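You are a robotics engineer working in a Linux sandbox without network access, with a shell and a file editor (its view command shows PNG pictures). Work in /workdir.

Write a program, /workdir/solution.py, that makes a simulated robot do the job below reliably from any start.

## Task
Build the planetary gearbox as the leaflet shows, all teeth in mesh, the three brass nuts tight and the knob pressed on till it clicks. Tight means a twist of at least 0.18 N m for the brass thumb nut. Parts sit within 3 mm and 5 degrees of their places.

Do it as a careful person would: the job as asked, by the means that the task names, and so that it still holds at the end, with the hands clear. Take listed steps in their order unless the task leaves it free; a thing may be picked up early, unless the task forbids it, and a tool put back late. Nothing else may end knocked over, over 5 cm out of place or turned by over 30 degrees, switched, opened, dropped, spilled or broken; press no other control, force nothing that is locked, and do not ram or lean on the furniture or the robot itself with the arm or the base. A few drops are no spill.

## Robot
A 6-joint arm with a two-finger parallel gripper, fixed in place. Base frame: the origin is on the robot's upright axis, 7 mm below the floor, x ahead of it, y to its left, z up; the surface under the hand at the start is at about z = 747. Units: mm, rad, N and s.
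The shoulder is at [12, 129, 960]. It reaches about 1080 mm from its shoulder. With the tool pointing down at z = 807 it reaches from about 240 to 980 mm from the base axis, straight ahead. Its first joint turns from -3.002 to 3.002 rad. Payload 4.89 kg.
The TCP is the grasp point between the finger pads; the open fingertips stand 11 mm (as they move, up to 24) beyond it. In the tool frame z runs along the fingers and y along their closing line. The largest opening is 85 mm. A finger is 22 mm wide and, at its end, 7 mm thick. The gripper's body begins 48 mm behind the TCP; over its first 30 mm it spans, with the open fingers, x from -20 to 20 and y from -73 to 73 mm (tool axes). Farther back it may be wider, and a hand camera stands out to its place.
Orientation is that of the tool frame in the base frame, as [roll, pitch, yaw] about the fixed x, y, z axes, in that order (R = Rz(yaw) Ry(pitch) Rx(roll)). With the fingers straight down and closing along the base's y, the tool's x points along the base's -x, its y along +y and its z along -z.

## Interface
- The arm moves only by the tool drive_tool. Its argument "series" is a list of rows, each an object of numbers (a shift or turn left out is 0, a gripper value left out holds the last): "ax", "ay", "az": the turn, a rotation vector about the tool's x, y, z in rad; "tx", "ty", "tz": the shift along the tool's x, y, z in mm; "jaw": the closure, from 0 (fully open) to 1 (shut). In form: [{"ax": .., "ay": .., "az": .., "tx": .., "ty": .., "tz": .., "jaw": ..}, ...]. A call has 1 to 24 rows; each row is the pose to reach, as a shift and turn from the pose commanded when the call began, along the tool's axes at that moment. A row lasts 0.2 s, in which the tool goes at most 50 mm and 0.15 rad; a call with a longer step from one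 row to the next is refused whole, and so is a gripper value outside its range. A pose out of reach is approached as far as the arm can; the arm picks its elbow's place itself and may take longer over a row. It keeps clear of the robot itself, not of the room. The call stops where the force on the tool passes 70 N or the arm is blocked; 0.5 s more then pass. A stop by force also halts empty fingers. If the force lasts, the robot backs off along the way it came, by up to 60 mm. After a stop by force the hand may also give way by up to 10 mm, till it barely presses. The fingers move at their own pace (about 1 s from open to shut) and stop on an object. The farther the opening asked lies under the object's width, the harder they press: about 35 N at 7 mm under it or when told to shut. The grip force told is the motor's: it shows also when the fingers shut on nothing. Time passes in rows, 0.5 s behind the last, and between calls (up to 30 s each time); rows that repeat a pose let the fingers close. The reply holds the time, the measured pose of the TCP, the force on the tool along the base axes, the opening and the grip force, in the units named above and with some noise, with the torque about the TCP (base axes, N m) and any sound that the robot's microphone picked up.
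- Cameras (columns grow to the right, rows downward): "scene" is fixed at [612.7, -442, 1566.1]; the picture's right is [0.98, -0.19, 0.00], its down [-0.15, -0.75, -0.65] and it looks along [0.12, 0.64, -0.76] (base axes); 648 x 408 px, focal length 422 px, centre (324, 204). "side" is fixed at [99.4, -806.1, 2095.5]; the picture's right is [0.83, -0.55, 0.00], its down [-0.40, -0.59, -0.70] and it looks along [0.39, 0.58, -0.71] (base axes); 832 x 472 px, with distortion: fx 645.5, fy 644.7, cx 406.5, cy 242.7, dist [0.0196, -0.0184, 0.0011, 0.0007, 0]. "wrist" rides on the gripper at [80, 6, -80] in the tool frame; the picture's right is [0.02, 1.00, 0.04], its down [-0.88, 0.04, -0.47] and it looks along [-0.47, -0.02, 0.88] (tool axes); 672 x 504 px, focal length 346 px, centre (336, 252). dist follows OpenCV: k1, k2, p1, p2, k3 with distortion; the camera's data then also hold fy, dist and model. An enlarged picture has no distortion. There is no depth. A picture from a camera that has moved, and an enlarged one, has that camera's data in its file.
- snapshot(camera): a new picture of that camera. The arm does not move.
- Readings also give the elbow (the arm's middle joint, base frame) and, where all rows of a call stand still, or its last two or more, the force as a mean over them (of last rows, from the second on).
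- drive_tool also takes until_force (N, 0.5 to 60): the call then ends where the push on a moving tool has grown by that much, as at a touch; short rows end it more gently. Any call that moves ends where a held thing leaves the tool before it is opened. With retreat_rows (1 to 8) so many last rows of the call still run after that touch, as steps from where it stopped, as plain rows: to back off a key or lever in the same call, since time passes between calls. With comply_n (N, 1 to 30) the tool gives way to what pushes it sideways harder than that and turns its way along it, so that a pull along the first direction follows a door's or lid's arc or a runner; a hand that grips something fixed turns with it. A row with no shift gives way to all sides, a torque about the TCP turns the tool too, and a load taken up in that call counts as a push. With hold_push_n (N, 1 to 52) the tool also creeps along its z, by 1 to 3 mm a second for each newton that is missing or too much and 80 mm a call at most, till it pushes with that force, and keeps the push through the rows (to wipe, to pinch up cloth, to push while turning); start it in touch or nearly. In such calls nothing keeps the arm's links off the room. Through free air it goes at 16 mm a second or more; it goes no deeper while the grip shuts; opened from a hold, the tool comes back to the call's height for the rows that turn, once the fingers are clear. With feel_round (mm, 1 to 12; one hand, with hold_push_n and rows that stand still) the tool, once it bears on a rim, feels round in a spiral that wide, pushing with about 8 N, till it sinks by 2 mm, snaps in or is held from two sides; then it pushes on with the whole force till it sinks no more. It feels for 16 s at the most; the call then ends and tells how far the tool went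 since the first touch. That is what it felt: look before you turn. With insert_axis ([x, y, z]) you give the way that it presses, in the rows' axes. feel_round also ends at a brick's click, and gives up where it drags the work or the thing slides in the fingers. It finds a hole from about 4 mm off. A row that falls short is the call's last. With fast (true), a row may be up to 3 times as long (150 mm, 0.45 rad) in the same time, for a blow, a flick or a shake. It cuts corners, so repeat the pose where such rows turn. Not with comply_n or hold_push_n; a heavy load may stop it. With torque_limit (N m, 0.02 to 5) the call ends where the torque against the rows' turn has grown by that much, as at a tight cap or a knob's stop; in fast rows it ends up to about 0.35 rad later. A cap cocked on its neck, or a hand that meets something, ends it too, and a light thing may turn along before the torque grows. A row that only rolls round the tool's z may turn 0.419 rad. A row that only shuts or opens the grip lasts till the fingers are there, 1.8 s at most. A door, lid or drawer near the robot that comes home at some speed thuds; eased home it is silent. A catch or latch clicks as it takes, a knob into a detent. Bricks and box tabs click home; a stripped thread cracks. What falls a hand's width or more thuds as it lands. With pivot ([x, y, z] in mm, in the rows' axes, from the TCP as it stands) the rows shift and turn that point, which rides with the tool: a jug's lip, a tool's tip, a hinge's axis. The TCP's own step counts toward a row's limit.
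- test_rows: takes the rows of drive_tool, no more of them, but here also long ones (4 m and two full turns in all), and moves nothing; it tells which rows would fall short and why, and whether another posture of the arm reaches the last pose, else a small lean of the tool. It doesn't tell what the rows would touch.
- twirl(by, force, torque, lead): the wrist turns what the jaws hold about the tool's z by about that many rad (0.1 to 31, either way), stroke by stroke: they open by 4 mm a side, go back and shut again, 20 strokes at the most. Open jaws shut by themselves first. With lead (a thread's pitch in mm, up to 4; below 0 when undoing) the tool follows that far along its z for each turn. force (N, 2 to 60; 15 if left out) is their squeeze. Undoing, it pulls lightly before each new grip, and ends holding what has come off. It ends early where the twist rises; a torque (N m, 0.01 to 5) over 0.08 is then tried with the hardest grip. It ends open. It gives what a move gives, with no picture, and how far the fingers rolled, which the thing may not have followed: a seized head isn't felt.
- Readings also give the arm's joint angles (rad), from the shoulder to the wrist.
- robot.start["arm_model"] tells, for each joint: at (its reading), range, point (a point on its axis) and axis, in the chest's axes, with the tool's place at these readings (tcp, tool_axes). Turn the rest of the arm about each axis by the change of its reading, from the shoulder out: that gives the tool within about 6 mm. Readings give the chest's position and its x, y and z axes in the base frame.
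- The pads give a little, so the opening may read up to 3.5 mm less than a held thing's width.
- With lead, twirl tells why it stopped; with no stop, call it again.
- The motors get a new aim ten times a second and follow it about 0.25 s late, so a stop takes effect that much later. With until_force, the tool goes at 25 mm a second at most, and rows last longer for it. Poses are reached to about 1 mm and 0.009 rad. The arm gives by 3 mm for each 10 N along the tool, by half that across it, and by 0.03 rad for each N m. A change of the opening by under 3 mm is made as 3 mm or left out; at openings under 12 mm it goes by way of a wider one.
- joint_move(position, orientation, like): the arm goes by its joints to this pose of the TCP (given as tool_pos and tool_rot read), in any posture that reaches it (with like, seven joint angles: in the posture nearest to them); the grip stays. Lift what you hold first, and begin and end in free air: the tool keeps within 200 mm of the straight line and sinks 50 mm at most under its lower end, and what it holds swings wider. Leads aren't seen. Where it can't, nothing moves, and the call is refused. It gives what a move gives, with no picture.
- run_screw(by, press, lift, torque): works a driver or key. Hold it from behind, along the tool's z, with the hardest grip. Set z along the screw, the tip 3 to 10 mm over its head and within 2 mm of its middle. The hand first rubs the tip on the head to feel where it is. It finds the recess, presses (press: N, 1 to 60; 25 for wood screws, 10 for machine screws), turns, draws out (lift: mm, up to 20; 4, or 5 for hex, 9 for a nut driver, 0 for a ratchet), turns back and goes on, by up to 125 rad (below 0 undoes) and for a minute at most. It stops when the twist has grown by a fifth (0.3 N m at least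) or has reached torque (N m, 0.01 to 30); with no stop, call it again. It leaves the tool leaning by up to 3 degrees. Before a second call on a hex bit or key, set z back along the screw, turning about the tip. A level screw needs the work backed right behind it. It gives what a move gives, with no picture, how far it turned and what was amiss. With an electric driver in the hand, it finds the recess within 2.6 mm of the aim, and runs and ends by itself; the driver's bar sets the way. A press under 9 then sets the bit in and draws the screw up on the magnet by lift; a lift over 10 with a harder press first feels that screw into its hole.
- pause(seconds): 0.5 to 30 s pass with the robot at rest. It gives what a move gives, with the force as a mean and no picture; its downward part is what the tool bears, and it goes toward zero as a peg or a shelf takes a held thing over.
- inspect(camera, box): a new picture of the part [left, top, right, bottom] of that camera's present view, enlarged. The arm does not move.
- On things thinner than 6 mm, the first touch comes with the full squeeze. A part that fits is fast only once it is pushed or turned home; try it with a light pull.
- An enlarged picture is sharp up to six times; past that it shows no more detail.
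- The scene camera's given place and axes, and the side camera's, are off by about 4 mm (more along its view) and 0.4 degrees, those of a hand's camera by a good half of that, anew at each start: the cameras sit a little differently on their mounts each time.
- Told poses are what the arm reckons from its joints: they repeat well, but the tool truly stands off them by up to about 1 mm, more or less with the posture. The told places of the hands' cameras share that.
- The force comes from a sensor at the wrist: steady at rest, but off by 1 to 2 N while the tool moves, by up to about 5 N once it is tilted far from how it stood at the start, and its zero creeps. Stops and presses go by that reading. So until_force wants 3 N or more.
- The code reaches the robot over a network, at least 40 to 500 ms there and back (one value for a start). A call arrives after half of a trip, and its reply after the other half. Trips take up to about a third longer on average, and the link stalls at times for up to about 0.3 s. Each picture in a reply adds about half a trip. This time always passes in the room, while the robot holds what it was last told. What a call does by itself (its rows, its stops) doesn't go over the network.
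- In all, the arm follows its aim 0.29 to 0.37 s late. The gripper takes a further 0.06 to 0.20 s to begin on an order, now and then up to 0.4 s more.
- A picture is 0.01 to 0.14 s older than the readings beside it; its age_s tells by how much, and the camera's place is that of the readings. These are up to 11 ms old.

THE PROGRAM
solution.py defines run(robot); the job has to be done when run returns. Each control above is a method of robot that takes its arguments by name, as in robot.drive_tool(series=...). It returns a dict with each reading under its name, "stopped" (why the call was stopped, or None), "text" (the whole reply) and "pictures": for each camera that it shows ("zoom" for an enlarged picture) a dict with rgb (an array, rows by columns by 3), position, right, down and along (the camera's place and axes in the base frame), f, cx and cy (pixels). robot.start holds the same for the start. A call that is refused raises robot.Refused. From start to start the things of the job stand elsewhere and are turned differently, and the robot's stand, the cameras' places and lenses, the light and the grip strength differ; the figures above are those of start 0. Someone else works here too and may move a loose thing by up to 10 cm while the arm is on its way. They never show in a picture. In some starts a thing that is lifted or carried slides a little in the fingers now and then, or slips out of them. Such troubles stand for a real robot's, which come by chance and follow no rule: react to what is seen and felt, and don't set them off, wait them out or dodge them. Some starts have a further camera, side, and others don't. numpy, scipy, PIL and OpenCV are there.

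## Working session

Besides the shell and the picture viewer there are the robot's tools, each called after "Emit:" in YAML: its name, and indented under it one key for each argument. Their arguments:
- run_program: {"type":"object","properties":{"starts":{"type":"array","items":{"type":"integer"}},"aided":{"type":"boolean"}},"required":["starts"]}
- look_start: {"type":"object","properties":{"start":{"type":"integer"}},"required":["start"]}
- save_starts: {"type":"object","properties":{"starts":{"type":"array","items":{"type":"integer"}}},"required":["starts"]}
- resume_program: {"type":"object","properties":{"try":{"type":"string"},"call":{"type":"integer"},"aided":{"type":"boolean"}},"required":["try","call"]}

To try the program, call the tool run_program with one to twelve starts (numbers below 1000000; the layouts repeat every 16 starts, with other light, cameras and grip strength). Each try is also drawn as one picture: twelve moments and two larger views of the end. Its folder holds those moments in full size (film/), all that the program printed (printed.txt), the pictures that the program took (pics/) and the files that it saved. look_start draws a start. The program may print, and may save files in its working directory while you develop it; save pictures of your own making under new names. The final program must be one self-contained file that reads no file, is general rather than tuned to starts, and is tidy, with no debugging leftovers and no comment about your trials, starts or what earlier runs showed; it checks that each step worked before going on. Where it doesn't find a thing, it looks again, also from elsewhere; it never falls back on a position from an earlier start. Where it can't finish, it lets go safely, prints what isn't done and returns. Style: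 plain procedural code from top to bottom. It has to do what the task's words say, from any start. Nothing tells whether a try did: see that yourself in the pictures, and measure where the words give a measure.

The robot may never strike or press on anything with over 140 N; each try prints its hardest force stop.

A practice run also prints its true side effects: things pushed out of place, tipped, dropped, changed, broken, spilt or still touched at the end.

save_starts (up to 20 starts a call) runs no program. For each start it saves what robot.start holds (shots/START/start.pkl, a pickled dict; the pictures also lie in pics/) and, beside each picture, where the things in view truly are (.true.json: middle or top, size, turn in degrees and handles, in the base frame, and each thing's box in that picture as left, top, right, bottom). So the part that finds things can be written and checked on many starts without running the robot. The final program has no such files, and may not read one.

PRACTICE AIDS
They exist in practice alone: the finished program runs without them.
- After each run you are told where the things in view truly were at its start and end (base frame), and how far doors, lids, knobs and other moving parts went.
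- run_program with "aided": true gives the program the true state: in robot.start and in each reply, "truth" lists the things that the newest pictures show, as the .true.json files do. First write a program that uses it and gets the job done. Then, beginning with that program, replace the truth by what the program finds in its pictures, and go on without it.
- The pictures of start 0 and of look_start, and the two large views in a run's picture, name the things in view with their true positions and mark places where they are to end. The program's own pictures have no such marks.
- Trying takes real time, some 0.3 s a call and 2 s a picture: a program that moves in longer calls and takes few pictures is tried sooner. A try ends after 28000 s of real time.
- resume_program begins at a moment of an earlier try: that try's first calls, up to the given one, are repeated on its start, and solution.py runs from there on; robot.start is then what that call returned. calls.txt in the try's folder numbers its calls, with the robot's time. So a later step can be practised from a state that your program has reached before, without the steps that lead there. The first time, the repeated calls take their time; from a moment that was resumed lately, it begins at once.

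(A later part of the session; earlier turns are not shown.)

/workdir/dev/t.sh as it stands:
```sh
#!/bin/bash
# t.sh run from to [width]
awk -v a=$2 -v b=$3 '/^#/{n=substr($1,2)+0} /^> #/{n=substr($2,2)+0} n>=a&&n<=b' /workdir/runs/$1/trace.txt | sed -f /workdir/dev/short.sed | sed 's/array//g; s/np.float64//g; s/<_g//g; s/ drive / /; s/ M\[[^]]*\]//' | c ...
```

Emit:
run_program:
  starts: [52,53,62,0,1,2,3,6,7,9,10,12]

```text
start 52: the program ran to its end; ended at 1631 s after 514 calls; force stops 0; side effects: none; picture: runs/013_start52/film.png
truly, at the start (base frame, mm): gearbox base middle [606.0, -25.0, 770.0], turned 165.0 degrees; ring gear middle [673.0, 227.0, 749.0], turned -87.0 degrees; sun gear middle [746.0, -384.0, 766.0], turned -7.0 degrees; planet gear middle [821.0, 119.0, 752.0], turned 90.0 degrees; planet gear middle [684.0, 358.0, 752.0], turned -95.0 degrees; planet gear middle [502.0, 256.0, 752.0], turned -136.0 degrees; planet carrier middle [720.0, -218.0, 746.0], turned -31.0 degrees; shaft bush middle [468.0, -334.0, 749.0], turned -82.0 degrees; brass thumb nut middle [605.0, 391.0, 749.0], turned 89.0 degrees; brass thumb nut middle [584.0, -139.0, 749.0], turned 73.0 degrees; brass thumb nut middle [780.0, -8.0, 749.0], turned -105.0 degrees; drive knob middle [672.0, -367.0, 755.0], turned 46.0 degrees; extruder cover middle [548.0, -448.0, 749.0], turned -119.0 degrees; red thumb nut middle [644.0, -450.0, 749.0], turned -53.0 degrees; extruder body middle [570.0, -567.0, 749.0], turned -78.0 degrees
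truly, at the end (base frame, mm): gearbox base middle [606.0, -25.0, 770.0], turned 165.0 degrees; ring gear middle [606.0, -25.0, 766.0], turned -109.0 degrees; sun gear middle [606.0, -25.0, 783.0], turned 26.0 degrees; planet gear middle [596.0, -62.0, 769.0], turned 149.0 degrees; planet gear middle [579.0, 2.0, 769.0], turned -162.0 degrees; planet gear middle [643.0, -16.0, 769.0], turned -138.0 degrees; planet carrier middle [599.0, -19.0, 784.0], turned 45.0 degrees; shaft bush middle [606.0, -26.0, 789.0], turned -31.0 degrees; brass thumb nut middle [579.0, 2.0, 796.0], turned 26.0 degrees; brass thumb nut middle [596.0, -63.0, 796.0], turned 87.0 degrees; brass thumb nut middle [644.0, -15.0, 796.0], turned -84.0 degrees; drive knob middle [606.0, -25.0, 810.0], turned 85.0 degrees; leaflet middle [989.0, 40.0, 876.0], turned -84.0 degrees
The gearbox is built: teeth in mesh, nuts tight, knob clicked on.

start 53: the program ran to its end; ended at 1172 s after 403 calls; force stops 0; side effects: none; picture: runs/013_start53/film.png
truly, at the start (base frame, mm): gearbox base middle [676.0, 144.0, 777.0], turned -97.0 degrees; ring gear middle [646.0, 349.0, 754.0], turned -94.0 degrees; sun gear middle [583.0, -173.0, 772.0], turned -143.0 degrees; planet gear middle [805.0, 428.0, 758.0], turned 109.0 degrees; planet gear middle [454.0, 282.0, 758.0], turned 6.0 degrees; planet gear middle [486.0, 107.0, 758.0], turned 171.0 degrees; planet carrier middle [794.0, -41.0, 751.0], turned -111.0 degrees; shaft bush middle [440.0, 365.0, 754.0], turned -124.0 degrees; brass thumb nut middle [427.0, 492.0, 755.0], turned 14.0 degrees; brass thumb nut middle [491.0, 201.0, 755.0], turned 17.0 degrees; brass thumb nut middle [691.0, -203.0, 755.0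], turned -121.0 degrees; drive knob middle [803.0, 105.0, 760.0], turned -65.0 degrees; extruder cover middle [645.0, -298.0, 753.0], turned -93.0 degrees; red thumb nut middle [811.0, -318.0, 755.0], turned -94.0 degrees; red thumb nut middle [773.0, -397.0, 755.0], turned -75.0 degrees; extruder body middle [729.0, -462.0, 754.0], turned -41.0 degrees
truly, at the end (base frame, mm): gearbox base middle [676.0, 144.0, 777.0], turned -97.0 degrees; ring gear middle [676.0, 144.0, 773.0], turned -138.0 degrees; sun gear middle [676.0, 144.0, 791.0], turned -116.0 degrees; planet gear middle [651.0, 111.0, 776.0], turned 129.0 degrees; planet gear middle [660.0, 182.0, 776.0], turned -87.0 degrees; planet gear middle [717.0, 140.0, 776.0], turned 153.0 degrees; planet carrier middle [686.0, 143.0, 792.0], turned -96.0 degrees; shaft bush middle [676.0, 144.0, 798.0], turned 180.0 degrees; brass thumb nut middle [651.0, 111.0, 805.0], turned -13.0 degrees; brass thumb nut middle [717.0, 139.0, 805.0], turned -36.0 degrees; brass thumb nut middle [659.0, 183.0, 805.0], turned -116.0 degrees; drive knob middle [676.0, 144.0, 821.0], turned -57.0 degrees; leaflet middle [987.0, 95.0, 870.0], turned -92.0 degrees
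The gearbox is built: teeth in mesh, nuts tight, knob clicked on.

start 62: the program ran to its end; ended at 1214 s after 446 calls; force stops 0; side effects: none; picture: runs/013_start62/film.png
truly, at the start (base frame, mm): gearbox base middle [680.0, 28.0, 766.0], turned -76.0 degrees; ring gear middle [579.0, 235.0, 744.0], turned -81.0 degrees; sun gear middle [527.0, -7.0, 762.0], turned 142.0 degrees; planet gear middle [635.0, 433.0, 747.0], turned -14.0 degrees; planet gear middle [515.0, -111.0, 747.0], turned 175.0 degrees; planet gear middle [576.0, 380.0, 747.0], turned -65.0 degrees; planet carrier middle [641.0, -287.0, 740.0], turned 122.0 degrees; shaft bush middle [749.0, -195.0, 744.0], turned 19.0 degrees; brass thumb nut middle [516.0, 373.0, 744.0], turned -80.0 degrees; brass thumb nut middle [869.0, 242.0, 744.0], turned -165.0 degrees; brass thumb nut middle [459.0, -149.0, 744.0], turned 34.0 degrees; drive knob middle [464.0, -259.0, 750.0], turned 0.0 degrees
truly, at the end (base frame, mm): gearbox base middle [681.0, 28.0, 766.0], turned -76.0 degrees; ring gear middle [681.0, 28.0, 762.0], turned -84.0 degrees; sun gear middle [681.0, 28.0, 780.0], turned 119.0 degrees; planet gear middle [670.0, -11.0, 765.0], turned 51.0 degrees; planet gear middle [720.0, 38.0, 765.0], turned -166.0 degrees; planet gear middle [652.0, 57.0, 765.0], turned -142.0 degrees; planet carrier middle [678.0, 18.0, 781.0], turned 164.0 degrees; shaft bush middle [681.0, 28.0, 787.0], turned 49.0 degrees; brass thumb nut middle [670.0, -11.0, 793.0], turned -172.0 degrees; brass thumb nut middle [652.0, 57.0, 793.0], turned 144.0 degrees; brass thumb nut middle [720.0, 38.0, 793.0], turned 11.0 degrees; drive knob middle [681.0, 28.0, 809.0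], turned 60.0 degrees; leaflet middle [943.0, -69.0, 866.0], turned -80.0 degrees
The gearbox is built: teeth in mesh, nuts tight, knob clicked on.

start 0: the program ran to its end; ended at 1193 s after 398 calls; force stops 0; side effects: none; picture: runs/013_start0/film.png
truly, at the start (base frame, mm): gearbox base middle [782.0, 184.0, 775.0], turned -166.0 degrees; ring gear middle [716.0, 368.0, 754.0], turned -80.0 degrees; sun gear middle [867.0, -109.0, 771.0], turned 48.0 degrees; planet gear middle [900.0, 482.0, 757.0], turned 95.0 degrees; planet gear middle [601.0, 541.0, 757.0], turned 101.0 degrees; planet gear middle [778.0, 510.0, 757.0], turned 169.0 degrees; planet carrier middle [900.0, 30.0, 751.0], turned 165.0 degrees; shaft bush middle [718.0, -134.0, 754.0], turned 102.0 degrees; brass thumb nut middle [775.0, 581.0, 754.0], turned 39.0 degrees; brass thumb nut middle [663.0, 91.0, 754.0], turned -145.0 degrees; brass thumb nut middle [867.0, -184.0, 754.0], turned 35.0 degrees; drive knob middle [707.0, 0.0, 760.0], turned 141.0 degrees
truly, at the end (base frame, mm): gearbox base middle [780.0, 185.0, 775.0], turned -166.0 degrees; ring gear middle [780.0, 185.0, 771.0], turned -93.0 degrees; sun gear middle [780.0, 185.0, 788.0], turned 72.0 degrees; planet gear middle [789.0, 148.0, 774.0], turned -3.0 degrees; planet gear middle [744.0, 196.0, 774.0], turned 45.0 degrees; planet gear middle [807.0, 212.0, 774.0], turned 165.0 degrees; planet carrier middle [783.0, 176.0, 789.0], turned -166.0 degrees; shaft bush middle [780.0, 185.0, 794.0], turned 160.0 degrees; brass thumb nut middle [743.0, 196.0, 800.0], turned 158.0 degrees; brass thumb nut middle [789.0, 148.0, 800.0], turned 6.0 degrees; brass thumb nut middle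 [807.0, 212.0, 800.0], turned -141.0 degrees; drive knob middle [780.0, 185.0, 815.0], turned 132.0 degrees; leaflet middle [1104.0, 213.0, 872.0], turned -77.0 degrees
The gearbox is built: teeth in mesh, nuts tight, knob clicked on.

start 1: the program ran to its end; ended at 1239 s after 455 calls; force stops 0; side effects: none; picture: runs/013_start1/film.png
truly, at the start (base frame, mm): gearbox base middle [812.0, 226.0, 777.0], turned 11.0 degrees; ring gear middle [742.0, 509.0, 753.0], turned -164.0 degrees; sun gear middle [951.0, 53.0, 772.0], turned -87.0 degrees; planet gear middle [635.0, 400.0, 757.0], turned -46.0 degrees; planet gear middle [928.0, 552.0, 757.0], turned -45.0 degrees; planet gear middle [645.0, -48.0, 757.0], turned 180.0 degrees; planet carrier middle [960.0, -116.0, 749.0], turned 17.0 degrees; shaft bush middle [823.0, 649.0, 753.0], turned -8.0 degrees; brass thumb nut middle [862.0, 13.0, 753.0], turned 26.0 degrees; brass thumb nut middle [827.0, -84.0, 753.0], turned 166.0 degrees; brass thumb nut middle [634.0, 529.0, 753.0], turned -141.0 degrees; drive knob middle [578.0, 298.0, 759.0], turned 68.0 degrees; extruder cover middle [767.0, -265.0, 751.0], turned -69.0 degrees
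truly, at the end (base frame, mm): gearbox base middle [812.0, 226.0, 777.0], turned 10.0 degrees; ring gear middle [812.0, 226.0, 772.0], turned -160.0 degrees; sun gear middle [812.0, 226.0, 791.0], turned -68.0 degrees; planet gear middle [804.0, 269.0, 776.0], turned 42.0 degrees; planet gear middle [852.0, 211.0, 776.0], turned -101.0 degrees; planet gear middle [779.0, 198.0, 776.0], turned -125.0 degrees; planet carrier middle [809.0, 237.0, 792.0], turned 10.0 degrees; shaft bush middle [811.0, 226.0, 798.0], turned -73.0 degrees; brass thumb nut middle [804.0, 269.0, 805.0], turned -94.0 degrees; brass thumb nut middle [779.0, 198.0, 805.0], turned 47.0 degrees; brass thumb nut middle [852.0, 211.0, 805.0], turned 44.0 degrees; drive knob middle [812.0, 226.0, 822.0], turned 52.0 degrees; leaflet middle [1108.0, 173.0, 870.0], turned -88.0 degrees
The gearbox is built: teeth in mesh, nuts tight, knob clicked on.

start 2: the program ran to its end; ended at 1356 s after 408 calls; force stops 0; side effects: none; picture: runs/013_start2/film.png
truly, at the start (base frame, mm): gearbox base middle [771.0, 107.0, 774.0], turned -82.0 degrees; ring gear middle [803.0, 325.0, 753.0], turned -76.0 degrees; sun gear middle [661.0, -236.0, 770.0], turned -159.0 degrees; planet gear middle [498.0, -25.0, 757.0], turned -81.0 degrees; planet gear middle [653.0, 383.0, 757.0], turned -10.0 degrees; planet gear middle [858.0, -260.0, 757.0], turned -114.0 degrees; planet carrier middle [779.0, -110.0, 750.0], turned 100.0 degrees; shaft bush middle [573.0, -31.0, 753.0], turned 117.0 degrees; brass thumb nut middle [473.0, 289.0, 754.0], turned 16.0 degrees; brass thumb nut middle [647.0, 95.0, 754.0], turned 176.0 degrees; brass thumb nut middle [645.0, 296.0,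 754.0], turned 96.0 degrees; drive knob middle [960.0, 382.0, 759.0], turned -137.0 degrees
truly, at the end (base frame, mm): gearbox base middle [771.0, 107.0, 774.0], turned -82.0 degrees; ring gear middle [771.0, 107.0, 770.0], turned -107.0 degrees; sun gear middle [771.0, 107.0, 787.0], turned -130.0 degrees; planet gear middle [748.0, 137.0, 774.0], turned -121.0 degrees; planet gear middle [809.0, 112.0, 774.0], turned -26.0 degrees; planet gear middle [757.0, 72.0, 774.0], turned -26.0 degrees; planet carrier middle [767.0, 99.0, 788.0], turned 157.0 degrees; shaft bush middle [771.0, 107.0, 794.0], turned 128.0 degrees; brass thumb nut middle [757.0, 72.0, 800.0], turned 145.0 degrees; brass thumb nut middle [809.0, 113.0, 800.0], turned -44.0 degrees; brass thumb nut middle [748.0, 138.0, 800.0], turned -126.0 degrees; drive knob middle [771.0, 107.0, 814.0], turned 170.0 degrees; leaflet middle [1016.0, 20.0, 889.0], turned -96.0 degrees
The gearbox is built: teeth in mesh, nuts tight, knob clicked on.

start 3: the program ran to its end; ended at 1136 s after 349 calls; force stops 0; side effects: none; picture: runs/013_start3/film.png
truly, at the start (base frame, mm): gearbox base middle [631.0, 152.0, 767.0], turned -178.0 degrees; ring gear middle [675.0, 367.0, 747.0], turned -81.0 degrees; sun gear middle [792.0, 246.0, 763.0], turned 36.0 degrees; planet gear middle [472.0, -152.0, 750.0], turned 71.0 degrees; planet gear middle [680.0, 519.0, 750.0], turned 110.0 degrees; planet gear middle [775.0, 508.0, 750.0], turned -61.0 degrees; planet carrier middle [743.0, -30.0, 744.0], turned -146.0 degrees; shaft bush middle [658.0, -33.0, 747.0], turned -64.0 degrees; brass thumb nut middle [748.0, -238.0, 747.0], turned -95.0 degrees; brass thumb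 nut middle [854.0, 465.0, 747.0], turned 41.0 degrees; brass thumb nut middle [850.0, 162.0, 747.0], turned 132.0 degrees; drive knob middle [480.0, 40.0, 752.0], turned -131.0 degrees; extruder cover middle [631.0, -335.0, 747.0], turned -39.0 degrees; leaflet middle [1023.0, 50.0, 880.0], turned -89.0 degrees
truly, at the end (base frame, mm): gearbox base middle [631.0, 152.0, 767.0], turned -178.0 degrees; ring gear middle [631.0, 152.0, 763.0], turned -98.0 degrees; sun gear middle [631.0, 152.0, 780.0], turned 40.0 degrees; planet gear middle [633.0, 114.0, 767.0], turned 170.0 degrees; planet gear middle [663.0, 172.0, 767.0], turned 98.0 degrees; planet gear middle [598.0, 169.0, 767.0], turned -118.0 degrees; planet carrier middle [639.0, 157.0, 781.0], turned -58.0 degrees; shaft bush middle [631.0, 152.0, 786.0], turned -30.0 degrees; brass thumb nut middle [598.0, 169.0, 792.0], turned -5.0 degrees; brass thumb nut middle [663.0, 172.0, 792.0], turned 87.0 degrees; brass thumb nut middle [633.0, 114.0, 792.0], turned -139.0 degrees; drive knob middle [631.0, 152.0, 807.0], turned -79.0 degrees; leaflet middle [1023.0, 50.0, 880.0], turned -89.0 degrees
The gearbox is built: teeth in mesh, nuts tight, knob clicked on.

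start 6: the program ran to its end; ended at 1080 s after 348 calls; force stops 0; side effects: none; picture: runs/013_start6/film.png
truly, at the start (base frame, mm): gearbox base middle [748.0, 210.0, 763.0], turned -74.0 degrees; ring gear middle [608.0, 493.0, 739.0], turned 177.0 degrees; sun gear middle [708.0, 49.0, 758.0], turned -136.0 degrees; planet gear middle [540.0, 642.0, 743.0], turned 95.0 degrees; planet gear middle [830.0, 26.0, 743.0], turned -66.0 degrees; planet gear middle [552.0, 264.0, 743.0], turned -13.0 degrees; planet carrier middle [872.0, -130.0, 735.0], turned 91.0 degrees; shaft bush middle [856.0, 364.0, 739.0], turned -15.0 degrees; brass thumb nut middle [809.0, 483.0, 740.0], turned -153.0 degrees; brass thumb nut middle [774.0, 424.0, 740.0], turned 43.0 degrees; brass thumb nut middle [574.0, 31.0, 740.0], turned 175.0 degrees; drive knob middle [641.0, -84.0, 745.0], turned -23.0 degrees
truly, at the end (base frame, mm): gearbox base middle [747.0, 211.0, 763.0], turned -74.0 degrees; ring gear middle [747.0, 211.0, 758.0], turned 136.0 degrees; sun gear middle [747.0, 211.0, 777.0], turned -106.0 degrees; planet gear middle [737.0, 169.0, 762.0], turned 112.0 degrees; planet gear middle [788.0, 222.0, 762.0], turned -55.0 degrees; planet gear middle [717.0, 241.0, 762.0], turned -79.0 degrees; planet carrier middle [745.0, 200.0, 778.0], turned 166.0 degrees; shaft bush middle [747.0, 211.0, 784.0], turned -39.0 degrees; brass thumb nut middle [736.0, 170.0, 791.0], turned -135.0 degrees; brass thumb nut middle [788.0, 222.0, 791.0], turned -9.0 degrees; brass thumb nut middle [717.0, 240.0, 791.0], turned -164.0 degrees; drive knob middle [747.0, 211.0, 807.0], turned 15.0 degrees; leaflet middle [1057.0, 235.0, 865.0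], turned -99.0 degrees
The gearbox is built: teeth in mesh, nuts tight, knob clicked on.

start 7: the program ran to its end; ended at 1138 s after 449 calls; force stops 0; side effects: none; picture: runs/013_start7/film.png
truly, at the start (base frame, mm): gearbox base middle [733.0, 73.0, 766.0], turned -100.0 degrees; ring gear middle [597.0, 301.0, 744.0], turned -147.0 degrees; sun gear middle [610.0, -66.0, 762.0], turned 120.0 degrees; planet gear middle [887.0, 365.0, 748.0], turned 66.0 degrees; planet gear middle [746.0, 374.0, 748.0], turned 130.0 degrees; planet gear middle [627.0, -166.0, 748.0], turned 14.0 degrees; planet carrier middle [903.0, -255.0, 741.0], turned -39.0 degrees; shaft bush middle [704.0, -154.0, 744.0], turned 2.0 degrees; brass thumb nut middle [701.0, -231.0, 745.0], turned -98.0 degrees; brass thumb nut middle [826.0, 331.0, 745.0], turned -107.0 degrees; brass thumb nut middle [805.0, 282.0, 745.0], turned -162.0 degrees; drive knob middle [735.0, -91.0, 750.0], turned 1.0 degrees; extruder cover middle [607.0, -400.0, 744.0], turned -67.0 degrees
truly, at the end (base frame, mm): gearbox base middle [685.0, 89.0, 766.0], turned 180.0 degrees; ring gear middle [686.0, 89.0, 762.0], turned 86.0 degrees; sun gear middle [685.0, 90.0, 779.0], turned 41.0 degrees; planet gear middle [652.0, 109.0, 765.0], turned 21.0 degrees; planet gear middle [720.0, 108.0, 765.0], turned -52.0 degrees; planet gear middle [685.0, 50.0, 765.0], turned -75.0 degrees; planet carrier middle [694.0, 94.0, 780.0], turned -61.0 degrees; shaft bush middle [686.0, 89.0, 786.0], turned 47.0 degrees; brass thumb nut middle [651.0, 109.0, 792.0], turned -180.0 degrees; brass thumb nut middle [720.0, 109.0, 792.0], turned 8.0 degrees; brass thumb nut middle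 [685.0, 50.0, 792.0], turned -1.0 degrees; drive knob middle [685.0, 90.0, 807.0], turned -19.0 degrees; leaflet middle [1046.0, 92.0, 865.0], turned -85.0 degrees
The gearbox is built: teeth in mesh, nuts tight, knob clicked on.

start 9: the program ran to its end; ended at 1233 s after 449 calls; force stops 0; side effects: none; picture: runs/013_start9/film.png
truly, at the start (base frame, mm): gearbox base middle [811.0, 17.0, 761.0], turned -85.0 degrees; ring gear middle [608.0, 188.0, 739.0], turned -46.0 degrees; sun gear middle [615.0, -67.0, 756.0], turned -91.0 degrees; planet gear middle [787.0, -143.0, 742.0], turned -15.0 degrees; planet gear middle [760.0, 373.0, 742.0], turned 98.0 degrees; planet gear middle [807.0, 172.0, 742.0], turned 166.0 degrees; planet carrier middle [776.0, -253.0, 736.0], turned -51.0 degrees; shaft bush middle [1015.0, 273.0, 739.0], turned 45.0 degrees; brass thumb nut middle [785.0, -314.0, 740.0], turned -169.0 degrees; brass thumb nut middle [837.0, 336.0, 740.0], turned 139.0 degrees; brass thumb nut middle [668.0, -237.0, 740.0], turned -7.0 degrees; drive knob middle [879.0, -121.0, 745.0], turned -51.0 degrees
truly, at the end (base frame, mm): gearbox base middle [811.0, 17.0, 761.0], turned -85.0 degrees; ring gear middle [811.0, 17.0, 756.0], turned -68.0 degrees; sun gear middle [811.0, 18.0, 773.0], turned -101.0 degrees; planet gear middle [789.0, 49.0, 760.0], turned -55.0 degrees; planet gear middle [794.0, -18.0, 760.0], turned 161.0 degrees; planet gear middle [850.0, 21.0, 760.0], turned 161.0 degrees; planet carrier middle [821.0, 18.0, 775.0], turned -85.0 degrees; shaft bush middle [811.0, 18.0, 780.0], turned 151.0 degrees; brass thumb nut middle [794.0, -18.0, 786.0], turned -102.0 degrees; brass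 thumb nut middle [789.0, 49.0, 786.0], turned 104.0 degrees; brass thumb nut middle [850.0, 20.0, 786.0], turned 10.0 degrees; drive knob middle [811.0, 18.0, 801.0], turned -39.0 degrees; leaflet middle [1051.0, -28.0, 871.0], turned -95.0 degrees
The gearbox is built: teeth in mesh, nuts tight, knob clicked on.

start 10: the program ran to its end; ended at 1103 s after 384 calls; force stops 0; side effects: none; picture: runs/013_start10/film.png
truly, at the start (base frame, mm): gearbox base middle [768.0, 119.0, 768.0], turned -96.0 degrees; ring gear middle [739.0, 333.0, 745.0], turned -96.0 degrees; sun gear middle [560.0, 204.0, 763.0], turned -63.0 degrees; planet gear middle [671.0, -152.0, 748.0], turned 79.0 degrees; planet gear middle [787.0, -44.0, 748.0], turned -1.0 degrees; planet gear middle [554.0, 94.0, 748.0], turned -126.0 degrees; planet carrier middle [806.0, -201.0, 741.0], turned 117.0 degrees; shaft bush middle [643.0, -22.0, 745.0], turned -161.0 degrees; brass thumb nut middle [838.0, 389.0, 745.0], turned -122.0 degrees; brass thumb nut middle [510.0, 444.0, 745.0], turned 172.0 degrees; brass thumb nut middle [776.0, 471.0, 745.0], turned 27.0 degrees; drive knob middle [602.0, 443.0, 751.0], turned -135.0 degrees
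truly, at the end (base frame, mm): gearbox base middle [768.0, 119.0, 768.0], turned -96.0 degrees; ring gear middle [768.0, 119.0, 763.0], turned -138.0 degrees; sun gear middle [768.0, 119.0, 782.0], turned -85.0 degrees; planet gear middle [743.0, 85.0, 767.0], turned 153.0 degrees; planet gear middle [810.0, 114.0, 767.0], turned -15.0 degrees; planet gear middle [751.0, 158.0, 767.0], turned 153.0 degrees; planet carrier middle [763.0, 110.0, 783.0], turned 144.0 degrees; shaft bush middle [768.0, 119.0, 789.0], turned -153.0 degrees; brass thumb nut middle [810.0, 114.0, 796.0], turned 110.0 degrees; brass thumb nut middle [743.0, 85.0, 796.0], turned 43.0 degrees; brass thumb nut middle [751.0, 157.0, 796.0], turned -89.0 degrees; drive knob middle [768.0, 119.0, 812.0], turned -145.0 degrees; leaflet middle [1004.0, 192.0, 862.0], turned -80.0 degrees
The gearbox is built: teeth in mesh, nuts tight, knob clicked on.

start 12: the program ran to its end; ended at 1450 s after 459 calls; force stops 0; side effects: none; picture: runs/013_start12/film.png
truly, at the start (base frame, mm): gearbox base middle [848.0, 64.0, 771.0], turned -156.0 degrees; ring gear middle [791.0, 302.0, 748.0], turned -12.0 degrees; sun gear middle [718.0, -52.0, 766.0], turned -171.0 degrees; planet gear middle [700.0, 464.0, 751.0], turned 56.0 degrees; planet gear middle [1074.0, 255.0, 751.0], turned -78.0 degrees; planet gear middle [1039.0, 313.0, 751.0], turned -107.0 degrees; planet carrier middle [602.0, 142.0, 744.0], turned 131.0 degrees; shaft bush middle [834.0, -244.0, 748.0], turned 74.0 degrees; brass thumb nut middle [598.0, -169.0, 748.0], turned 70.0 degrees; brass thumb nut middle [766.0, -90.0, 748.0], turned -7.0 degrees; brass thumb nut middle [925.0, -46.0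, 748.0], turned 119.0 degrees; drive knob middle [825.0, 510.0, 754.0], turned 28.0 degrees
truly, at the end (base frame, mm): gearbox base middle [848.0, 64.0, 771.0], turned -156.0 degrees; ring gear middle [848.0, 63.0, 766.0], turned -29.0 degrees; sun gear middle [848.0, 64.0, 784.0], turned -164.0 degrees; planet gear middle [807.0, 68.0, 770.0], turned 12.0 degrees; planet gear middle [865.0, 25.0, 770.0], turned -156.0 degrees; planet gear middle [873.0, 97.0, 770.0], turned -60.0 degrees; planet carrier middle [853.0, 54.0, 786.0], turned -156.0 degrees; shaft bush middle [849.0, 64.0, 791.0], turned 143.0 degrees; brass thumb nut middle [807.0, 68.0, 798.0], turned -101.0 degrees; brass thumb nut middle [872.0, 97.0, 798.0], turned 163.0 degrees; brass thumb nut middle [865.0, 26.0, 798.0], turned -100.0 degrees; drive knob middle [848.0, 64.0, 814.0], turned -44.0 degrees; leaflet middle [1101.0, -10.0, 865.0], turned -94.0 degrees
The gearbox is built: teeth in mesh, nuts tight, knob clicked on.
```

```bash
cd /workdir; python3 dev/summ.py 013
```

```text
013_start0 calTrue,0.9464,747.46,[ 0.37 ,0.494,-3.536],[ 0.001,-; <ri>; INJECT 78 sun travel 5/15 d222; #79 insert F; #83 search[]); INJECT 96 sun travel 10/12 d1; #97 insert F; #114 exam su; #114 search[]); #119 on_seat; <su>; INJECT 133 planet travel 10/15 d172; #134 put_down; #138 search[]); <pl>; #167 pick None; #167 check_hold F; #177 search[]); INJECT 195 planet press 1/17 d38; #196 insert F; #215 exam pl; #215 search[]); #221 on_seat; <pl pl ca nu nu nu bu>; #391 press(30,([1.24,0.58,0.99]),False); #392 heard: snap; #392 press(45,([ 1.64,0.38,-0.31]),True); <kn>; cpu 148 start 67830 wall 1702
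    min {'pick': (0.0, 'planet', '[253]'), 'check_base': (0.74, 'base', '[389]')}
013_start1 calTrue,1.0618,745.19,[-0.41 ,-0.516,0.467],[-0.001,0; <ri su>; INJECT 109 planet travel 7/15 d163; #110 insert F; #114 search[]); INJECT 132 planet press 9/19 d43; #133 insert F; #152 exam pl; #152 search[]); #158 on_seat; <pl pl>; #197 put_down; <pl>; INJECT 231 carrier travel 11/24 d214; #232 insert F; #242 exam ca; #242 search[]); #246 tilted[14.3, 2.19]; #257 put_down; <ca nu>; #309 exam nu; <nu nu>; #389 put_down; <bu>; INJECT 424 knob settle 0/3 d0; #425 insert F; #441 exam kn; #441 search[]); #445 on_seat; #448 press(30,([0.48,0.15,1.52]),False); #449 heard: snap; #449 press(45,([0.58,0.35,0.32]),True); <kn>; cpu 201 start 67848 wall 1759
    min {'pick': (0.82, 'knob', '[416]'), 'check_base': (0.72, 'base', '[224]')}
013_start10 calTrue,1.0451,737.32,[ 0.691,-1.377,-2.973],[-0. ,0.; <ri su pl pl>; #154 DROP@drive<travel<insert; #154 insert F; #158 search[]); #172 DROP@drive<travel<insert; #172 heard: thud; #172 insert F; #187 search[]); <pl ca nu nu>; INJECT 296 nut travel 11/21 d203; #297 heard: thud; #297 insert F; #301 search[]); <nu bu>; #377 press(30,([ 0.86,-0.25,1.02]),False); #378 heard: snap; #378 press(45,([ 1.16,-0.05,-0.08]),True); <kn>; cpu 69 start 67863 wall 1533
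    min {'pick': (0.9, 'knob', '[341]'), 'check_base': (0.74, 'base', '[345]')}
013_start12 calTrue,1.0292,740.98,[-0.893,0.856,-3.639],[-0.003,0; <ri>; #72 search[]); <su>; #98 pick None; #98 check_hold F; #116 put_down; <pl>; INJECT 151 planet travel 15/16 d185; #152 put_down; #157 search[]); <pl pl ca>; INJECT 237 nut press 2/7 d41; #238 insert F; #255 exam nu; #255 search[]); #259 on_seat; <nu>; INJECT 279 nut travel 7/13 d66; #280 insert F; #296 exam nu; #296 search[]); INJECT 308 nut travel 5/7 d42; #309 insert F; #325 exam nu; #325 search[]); #329 on_seat; <nu nu bu>; #397 DROP@drive<travel<insert; #397 insert F; #415 exam kn; #415 search[]); #419 tilted[-6.9, 48.52]; #430 put_down; #451 press(30,([-0.25,-0.31,0.32]),False); #452 press(45,([-0.15,-0.21,0.32]),False); #453 heard: snap; #453 press(60,([ 0.45,0.29,-0.58]),True); <kn>; cpu 188 start 67829 wall 1723
    min {'pick': (0.82, 'knob', '[417]'), 'check_base': (0.78, 'base', '[231]')}
013_start2 calTrue,0.9448,746.38,[ 0.765,0.545,-2.624],[ 0.007,-; <ri su>; #119 wiggle(0.7,([-0. ,0.18,0.79])); <pl pl>; #166 wiggle(0.7,([ 0.12,-0.05,0.34])); <pl>; INJECT 185 carrier settle 2/3 d28; #186 insert F; #203 exam ca; #203 search[]); #207 on_seat; <ca nu>; INJECT 241 nut travel 8/11 d66; #242 insert F; #258 exam nu; #258 search[]); INJECT 270 nut travel 8/9 d38; #271 insert F; #287 exam nu; #287 search[]); #291 on_seat; <nu nu>; INJECT 331 bush travel 5/13 d158; #332 insert F; #336 search[]); #359 wiggle(0.7,([ 0.38,0.13,-1.02])); <bu>; #378 put_down; #401 press(30,([-0.04,0.4 ,2.04]),False); #402 heard: snap; #402 press(45,([-0.34,0.4 ,0.94]),True); <kn>; cpu 173 start 67829 wall 1877
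    min {'pick': (0.81, 'knob', '[398]'), 'check_base': (0.67, 'base', '[244]')}
013_start3 calTrue,0.9257,739.43,[-0.612,-3.639,0.661],[-0.007,-; INJECT 46 ring travel 11/12 d63; #47 insert F; #63 exam ri; #63 search[]); <ri su>; INJECT 117 planet go 4/5 d38; #118 insert F; #137 exam pl; #137 search[]); #143 on_seat; <pl pl pl ca nu nu nu>; INJECT 300 bush settle 2/3 d4; #301 insert F; #317 exam bu; #317 search[]); #321 on_seat; <bu>; #343 heard: snap; #343 press(30,([-0. ,-0.06,0.76]),True); <kn>; cpu 104 start 67866 wall 1532
    min {'pick': (0.84, 'knob', '[364]'), 'check_base': (0.64, 'base', '[125]')}
013_start52 calTrue,0.9504,740.82,[-0.162,-1.572,-4.434],[-0.002,; <ri>; #62 pick None; #62 check_hold F; #74 exam suF; #77 search[]); <su>; INJECT 113 planet settle 0/3 d37; #114 insert F; #133 exam pl; #133 search[]); #139 on_seat; <pl>; INJECT 153 planet travel 13/15 d37; #154 insert F; #172 exam pl; #172 search[]); #178 on_seat; <pl>; #200 wiggle(0.7,([ 0.09,-0.14,0.52])); <pl ca>; INJECT 238 nut go 1/4 d39; #239 insert F; #255 exam nu; #255 search[]); #259 on_seat; <nu>; #279 DROP@drive<travel<insert; #279 insert F; #298 exam nu; #298 search[]); #302 tilted[51.19, -25.72]FLIP; #313 put_down; #326 DROP@drive<travel<insert; #326 insert F; #345 exam nu; #345 search[]); #349 tilted[-0.23, -0.65]FLIP; #360 put_down; #370 exam nu; #370 tilted[-52.02, 24.01]FLIP; #381 put_down; #391 DROP@drive<go<pick; #391 pick None; #391 check_hold F; #396 search[]); <nu nu>; INJECT 464 bush travel 15/17 d4; #465 insert F; #481 exam bu; #481 search[]); #485 on_seat; <bu>; #507 press(30,([ 0.68,-0.14,2.09]),False); #508 heard: snap; #508 press(45,([ 0.78,-0.74,1.19]),True); <kn>; cpu 261 start 67848 wall 2068
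    min {'pick': (0.79, 'nut', '[416]'), 'check_base': (0.81, 'base', '[180]')}
013_start53 calTrue,1.0213,747.37,[ 0.417,-3.487,4.074],[-0. ,-0.; <ri su>; INJECT 105 planet travel 13/14 d42; #106 insert F; #124 exam pl; #124 search[]); #130 on_seat; <pl pl pl>; INJECT 203 carrier press 2/10 d31; #204 insert F; #221 exam ca; #221 search[]); #225 on_seat; <ca>; INJECT 243 nut press 0/7 d41; #244 insert F; #261 exam nu; #261 search[]); #265 on_seat; <nu nu>; INJECT 306 nut travel 15/21 d102; #307 insert F; #323 exam nu; #323 search[]); <nu bu>; #397 heard: snap; #397 press(30,([0.28,0.62,0.22]),True); <kn>; cpu 206 start 67866 wall 1609
    min {'pick': (0.87, 'knob', '[438]'), 'check_base': (0.66, 'base', '[303]')}
013_start6 calTrue,1.0577,732.54,[-1.248,-1.194,-1.642],[0.002,0; <ri su pl pl pl ca>; INJECT 193 nut travel 10/13 d55; #194 insert F; #210 exam nu; #210 search[]); #214 tilted[-6.17, 10.14]; <nu nu nu bu>; INJECT 318 knob travel 15/17 d1; #319 insert F; #335 exam kn; #335 search[]); #339 on_seat; #342 heard: snap; #342 press(30,([ 0.34,-0.13,-0.85]),True); <kn>; cpu 129 start 67845 wall 1583
    min {'pick': (0.78, 'bush', '[307]'), 'check_base': (0.74, 'base', '[299]')}
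013_start62 calTrue,1.0117,737.3,[-3.395,-0.537,-0.236],[ 0. ,-0.; INJECT 44 ring travel 5/13 d221; #45 insert F; #49 search[]); <ri>; INJECT 83 sun travel 5/10 d79; #84 insert F; #104 exam su; #104 search[]); #109 tilted[-52.6, -4.81]FLIP; #113 pick None; #113 check_hold F; #119 tilted[-52.77, -2.05]FLIP; INJECT 127 sun travel 6/19 d208; #128 put_down; #140 exam su; #140 search[]); #145 tilted[53.34, -0.31]FLIP; #156 put_down; <su>; #200 wiggle(0.7,([-0.24,-0.33,1.33])); <pl pl>; #238 DROP@drive<travel<insert; #238 insert F; #242 search[]); INJECT 256 planet travel 13/23 d185; #257 insert F; #261 search[]); <pl ca nu nu>; #375 wiggle(0.7,([-0.42,0.24,6.4 ])); <nu bu>; #439 press(30,([1.08,0.06,1.2 ]),False); #440 heard: snap; #440 press(45,([ 1.08,-0.14,-0.1 ]),True); <kn>; cpu 167 start 67847 wall 1676
    min {'pick': (0.85, 'knob', '[426]'), 'check_base': (0.8, 'base', '[377]')}
013_start7 calTrue,0.9757,737.59,[ 0.519,-1.847,0.692],[ 0.002,-; <ri su>; INJECT 89 planet travel 6/15 d181; #90 insert F; #94 search[]); INJECT 108 planet travel 5/12 d129; #109 insert F; #124 search[]); INJECT 138 planet travel 4/10 d102; #139 insert F; #154 search[]); INJECT 168 planet travel 3/10 d115; #169 insert F; #184 search[]); <pl pl pl ca nu nu>; #336 check_base F; #336 insert F; #340 put_down; #343 check_base F; <nu>; #396 check_base F; #396 insert F; #400 put_down; <bu>; #443 heard: snap; #443 press(30,([ 0.89,0. ,-0.93]),True); <kn>; cpu 98 start 67863 wall 1692
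    min {'pick': (0.86, 'knob', '[426]'), 'check_base': (0.22, 'base', '[348]')}
013_start9 calTrue,0.9598,730.41,[-0.658,-3.138,-4.547],[ 0.002,; INJECT 71 ring press 0/5 d65; #72 insert F; #89 exam ri; #89 search[]); #93 on_seat; <ri su pl>; INJECT 153 planet settle 0/3 d38; #154 insert F; #173 exam pl; #173 search[]); #179 on_seat; <pl>; INJECT 193 planet travel 12/20 d125; #194 insert F; #209 search[]); <pl ca nu nu>; #309 exam nu; #309 tilted[26.42, -33.2]; #320 put_down; <nu>; INJECT 359 bush travel 10/16 d196; #360 put_down; #370 exam bu; #370 search[]); #374 tilted[-0.59, -0.05]FLIP; #385 put_down; #395 exam bu; <bu>; #442 press(30,([ 0.1 ,-0.47,2.75]),False); #443 heard: snap; #443 press(45,([-0. ,-0.37,1.45]),True); <kn>; cpu 135 start 67829 wall 1593
    min {'pick': (0.77, 'bush', '[426]'), 'check_base': (0.64, 'base', '[158]')}
```

```bash
cd /workdir && grep "check_base\|measure_base" runs/013_start7/trace.txt | grep '^>' | cut -c1-130; dev/t.sh 013_start7 308 345 190
```

```text
> #35 t70.4 measure_base [732.97, 73.0, 737.2] yaw -9.73 tilt [0.0, 0.0]
> #46 t88.7 check_base (True, '[732.97, 73.0, 737.2] yaw -9.73 tilt [0.0, 0.0]')
> #66 t123.6 check_base (True, '[732.97, 73.0, 737.2] yaw -9.73 tilt [0.0, 0.0]')
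> #96 t165.2 check_base (True, '[732.97, 73.0, 737.2] yaw -9.73 tilt [0.0, 0.0]')
> #121 t198.0 measure_base [732.9, 73.08, 737.28] yaw -9.74 tilt [0.0, 0.0]
> #126 t208.5 check_base (True, '[732.9, 73.08, 737.28] yaw -9.74 tilt [0.0, 0.0]')
> #151 t241.7 measure_base [732.96, 72.96, 737.23] yaw -9.75 tilt [0.0, 0.0]
> #156 t252.1 check_base (True, '[732.96, 72.96, 737.23] yaw -9.75 tilt [0.0, 0.0]')
> #181 t283.9 measure_base [732.75, 73.0, 737.24] yaw -9.73 tilt [0.0, 0.0]
> #186 t294.5 check_base (True, '[732.75, 73.0, 737.24] yaw -9.73 tilt [0.0, 0.0]')
> #199 t312.6 check_base (True, '[732.75, 73.0, 737.24] yaw -9.73 tilt [0.0, 0.0]')
> #222 t347.4 check_base (True, '[732.75, 73.0, 737.24] yaw -9.73 tilt [0.0, 0.0]')
> #249 t389.8 check_base (True, '[732.75, 73.0, 737.24] yaw -9.73 tilt [0.0, 0.0]')
> #267 t423.9 check_base (True, '[732.75, 73.0, 737.24] yaw -9.73 tilt [0.0, 0.0]')
> #286 t452.6 check_base (True, '[732.75, 73.0, 737.24] yaw -9.73 tilt [0.0, 0.0]')
> #310 t621.9 check_base (True, '[732.53, 74.73, 737.24] yaw -13.04 tilt [0.0, 0.0]')
> #336 t817.4 check_base (False, '[732.53, 74.73, 737.24] yaw -13.04 tilt [0.0, 0.0]')
> #343 t829.3 check_base (False, '[732.53, 74.73, 737.24] yaw -13.04 tilt [0.0, 0.0]')
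> #363 t866.5 measure_base [687.56, 91.31, 737.46] yaw -86.56 tilt [0.0, 0.0]
> #374 t889.2 check_base (True, '[687.56, 91.31, 737.46] yaw -86.56 tilt [0.0, 0.0]')
> #396 t1059.1 check_base (False, '[687.56, 91.31, 737.46] yaw -86.56 tilt [0.0, 0.0]')
> #403 t1071.0 check_base (True, '[685.01, 89.0, 737.46] yaw -90.63 tilt [0.0, 0.0]')
> #414 t1085.4 check_base (True, '[685.01, 89.0, 737.46] yaw -90.63 tilt [0.0, 0.0]')
> #433 t1111.6 check_base (True, '[685.01, 89.0, 737.46] yaw -90.63 tilt [0.0, 0.0]')
> #308 t618.0 check_hold (True,'nut [0.29,0.25,-30.31] yaw -29.90 tilt [0.04,-0.03] op 24.0')
> #308 t618.0 fetch True
#309 t621.9 drive<travel<insert [718.7,110.6,844.5] F[0.8,0.5,0.3] op24.0 g67.1  
  fit[336] base check_base [310] [732.53,74.73,737.15] yaw -13.04 tilt [-0.06,-0.1] d [-0.22,1.73,-0.09] m=0.81
> #310 t621.9 check_base (True,'[732.53,74.73,737.24] yaw -13.04 tilt [0.0,0.0]')
  fit[338] nut check_hold [311] [719.0,110.95,814.12] yaw -54.32 tilt [-0.01,-0.06] d [0.04,-0.02,0.01] m=0.90
> #311 t621.9 check_hold (True,'nut [0.32,0.25,-30.3] yaw -29.73 tilt [0.03,-0.03] op 24.0')
#312 t624.2 drive<go<insert [720.8,112.7,829.8] F[0.6,-0.1,0.3] op24.0 g66.3 {'until_force': 8} 
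#313 t625.6 drive<settle<insert [720.4,112.3,829.5] F[0.8,-0.1,0.3] op24.0 g66.8  
#314 t627.5 drive<go<press [720.0,112.2,820.0] F[1.0,-0.3,1.3] op24.0 g67.0 {'until_force': 6} stopped in row 6 TOUCH
> #314 t627.5 press (6,([-0.6 ,-0.29, 4.85]),False)
> #314 t627.5 insert ((('nut',1),),True)
#315 t628.8 drive<set_fingers<tighten [720.5,112.7,819.9] F[0.8,-0.1,0.5] op29.5 g0.0  
#316 t630.0 drive<go<tighten [720.5,112.7,819.9] F[0.9,-0.2,0.8] op29.5 g0.0 {'until_force': 10} 
#317 t631.4 drive<settle<tighten [721.8,113.0,820.0] F[0.6,0.1,0.4] op29.5 g0.1  
#318 t632.8 drive<settle<tighten [721.4,112.4,820.1] F[0.7,0.0,0.3] op29.5 g0.1  
#319 t634.2 drive<settle<tighten [721.0,112.3,820.1] F[1.1,-0.2,0.5] op29.5 g0.1  
#320 t700.9 twirl _g<mount [720.0,112.5,817.4] F[0.4,-0.1,0.8] op35.5 g0.1 {'by': 31,'force': 15,'torque': 0.26,'lead': 1.0}  | fingers rolled: 17.802 | strokes: 7
#321 t774.9 twirl _g<mount [721.8,112.9,816.9] F[0.6,-0.1,0.6] op36.0 g0.1 {'by': 31,'force': 15,'torque': 0.26,'lead': 1.0}  | fingers rolled: 15.708 | strokes: 7
#322 t797.7 twirl _g<mount [721.7,113.3,817.1] F[0.5,0.2,0.6] op36.0 g0.1 {'by': 31,'force': 15,'torque': 0.26,'lead': 1.0}  | fingers rolled: 0.279 | strokes: 2 | stopped: the twist at the 
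> #322 t797.7 tighten True
#323 t798.9 drive<go<withdraw [721.5,113.1,838.9] F[0.6,0.3,0.0] op36.0 g0.0  
#324 t800.9 drive<travel<hover [721.0,112.6,847.7] F[0.8,0.3,0.6] op84.7 g0.0  
  fit[340] nut best_of [325] [720.15,112.86,785.13] yaw -66.04 tilt [0.05,-0.02] d [-0.15,-0.02,0.28] m=0.94
> #325 t800.9 check_work (True,'[0.57,0.72,0.28] yaw -172.99 tilt [-0.03,-0.04]')
SNAP 325 nut1
> #325 t800.9 mount ((('nut',1),),True,None)
#326 t804.4 drive<travel<hover [699.3,-231.8,852.6] F[0.7,0.5,1.0] op84.7 g0.0  
  fit[342] nut best_of [327] [700.5,-231.6,737.57] yaw 4.56 tilt [0.03,0.0] d [0.0,0.09,0.03] m=0.80
> #327 t804.4 find ('nut','[700.5,-231.6,737.57] yaw 4.56 tilt [0.03,0.0]')
> #327 t804.4 on_seat False
> #327 t804.4 best_grip (False,'swivel 0.10 lean 0 spare 247')
#328 t807.4 drive<travel<pick [700.7,-232.0,781.8] F[0.7,0.2,0.9] op32.9 g0.0  
  fit[344] nut pick [329] [700.59,-231.52,737.64] yaw 4.39 tilt [0.03,0.0] d [0.09,0.07,0.07] m=0.91
#330 t808.6 drive<go<pick [700.7,-232.1,782.0] F[0.8,0.2,1.1] op32.9 g0.1  
#331 t810.2 drive<go<pick [700.8,-231.4,768.2] F[0.3,0.7,1.4] op32.9 g0.0 {'until_force': 7} 
#332 t812.0 drive<set_fingers<pick [700.8,-231.4,768.4] F[0.8,0.2,1.4] op24.5 g66.7  
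#333 t813.4 drive<go<pick [700.8,-231.4,787.8] F[0.5,0.0,0.4] op24.5 g66.2  
> #333 t813.4 pick nut [-0.14,-0.15,-30.76] yaw 29.87 tilt [0.02,-0.08] op 24.5
  fit[346] nut check_hold [334] [700.99,-231.37,757.33] yaw 4.42 tilt [0.01,-0.04] d [0.54,0.13,0.02] m=0.84
> #334 t813.4 check_hold (True,'nut [0.16,0.09,-30.74] yaw 29.92 tilt [0.01,-0.07] op 24.5')
> #334 t813.4 fetch True
#335 t817.4 drive<travel<insert [705.7,45.6,845.9] F[0.7,0.0,0.5] op24.5 g67.2  
  fit[348] base check_base [336] [732.77,74.3,737.34] yaw -12.53 tilt [0.03,-0.04] d [0.24,-0.43,0.1] m=0.22
> #336 t817.4 check_base (False,'[732.53,74.73,737.24] yaw -13.04 tilt [0.0,0.0]')
> #336 t817.4 insert ((('nut',2),),False)
#337 t820.7 drive<travel<put_down [639.5,-72.3,782.3] F[0.6,0.4,0.8] op24.5 g67.4  
#338 t822.9 drive<go<put_down [640.0,-72.6,768.3] F[0.7,0.3,1.4] op24.5 g66.6 {'until_force': 5} stopped in row 7 TOUCH
#339 t824.3 drive<set_fingers<put_down [640.0,-72.6,768.3] F[0.7,0.4,1.2] op36.5 g0.0  
#340 t825.9 drive<go<withdraw [639.8,-72.4,838.7] F[0.8,0.5,0.6] op36.5 g0.0  
> #340 t825.9 put_down [639.8 -72.4 838.7]
#341 t826.9 drive<go<withdraw [639.9,-72.5,838.7] F[0.8,0.7,0.6] op36.5 g0.1  
#342 t829.3 drive<travel<hover [732.2,75.4,846.9] F[0.2,-0.1,0.9] op85.2 g0.0  
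  fit[350] base check_base [343] [732.62,75.43,737.32] yaw -11.93 tilt [0.04,-0.02] d [0.09,0.69,0.08] m=0.22
> #343 t829.3 check_base (False,'[732.53,74.73,737.24] yaw -13.04 tilt [0.0,0.0]')
#344 t833.0 drive<travel<hover [732.3,75.3,842.5] F[0.4,0.6,0.6] op85.2 g0.2  
```

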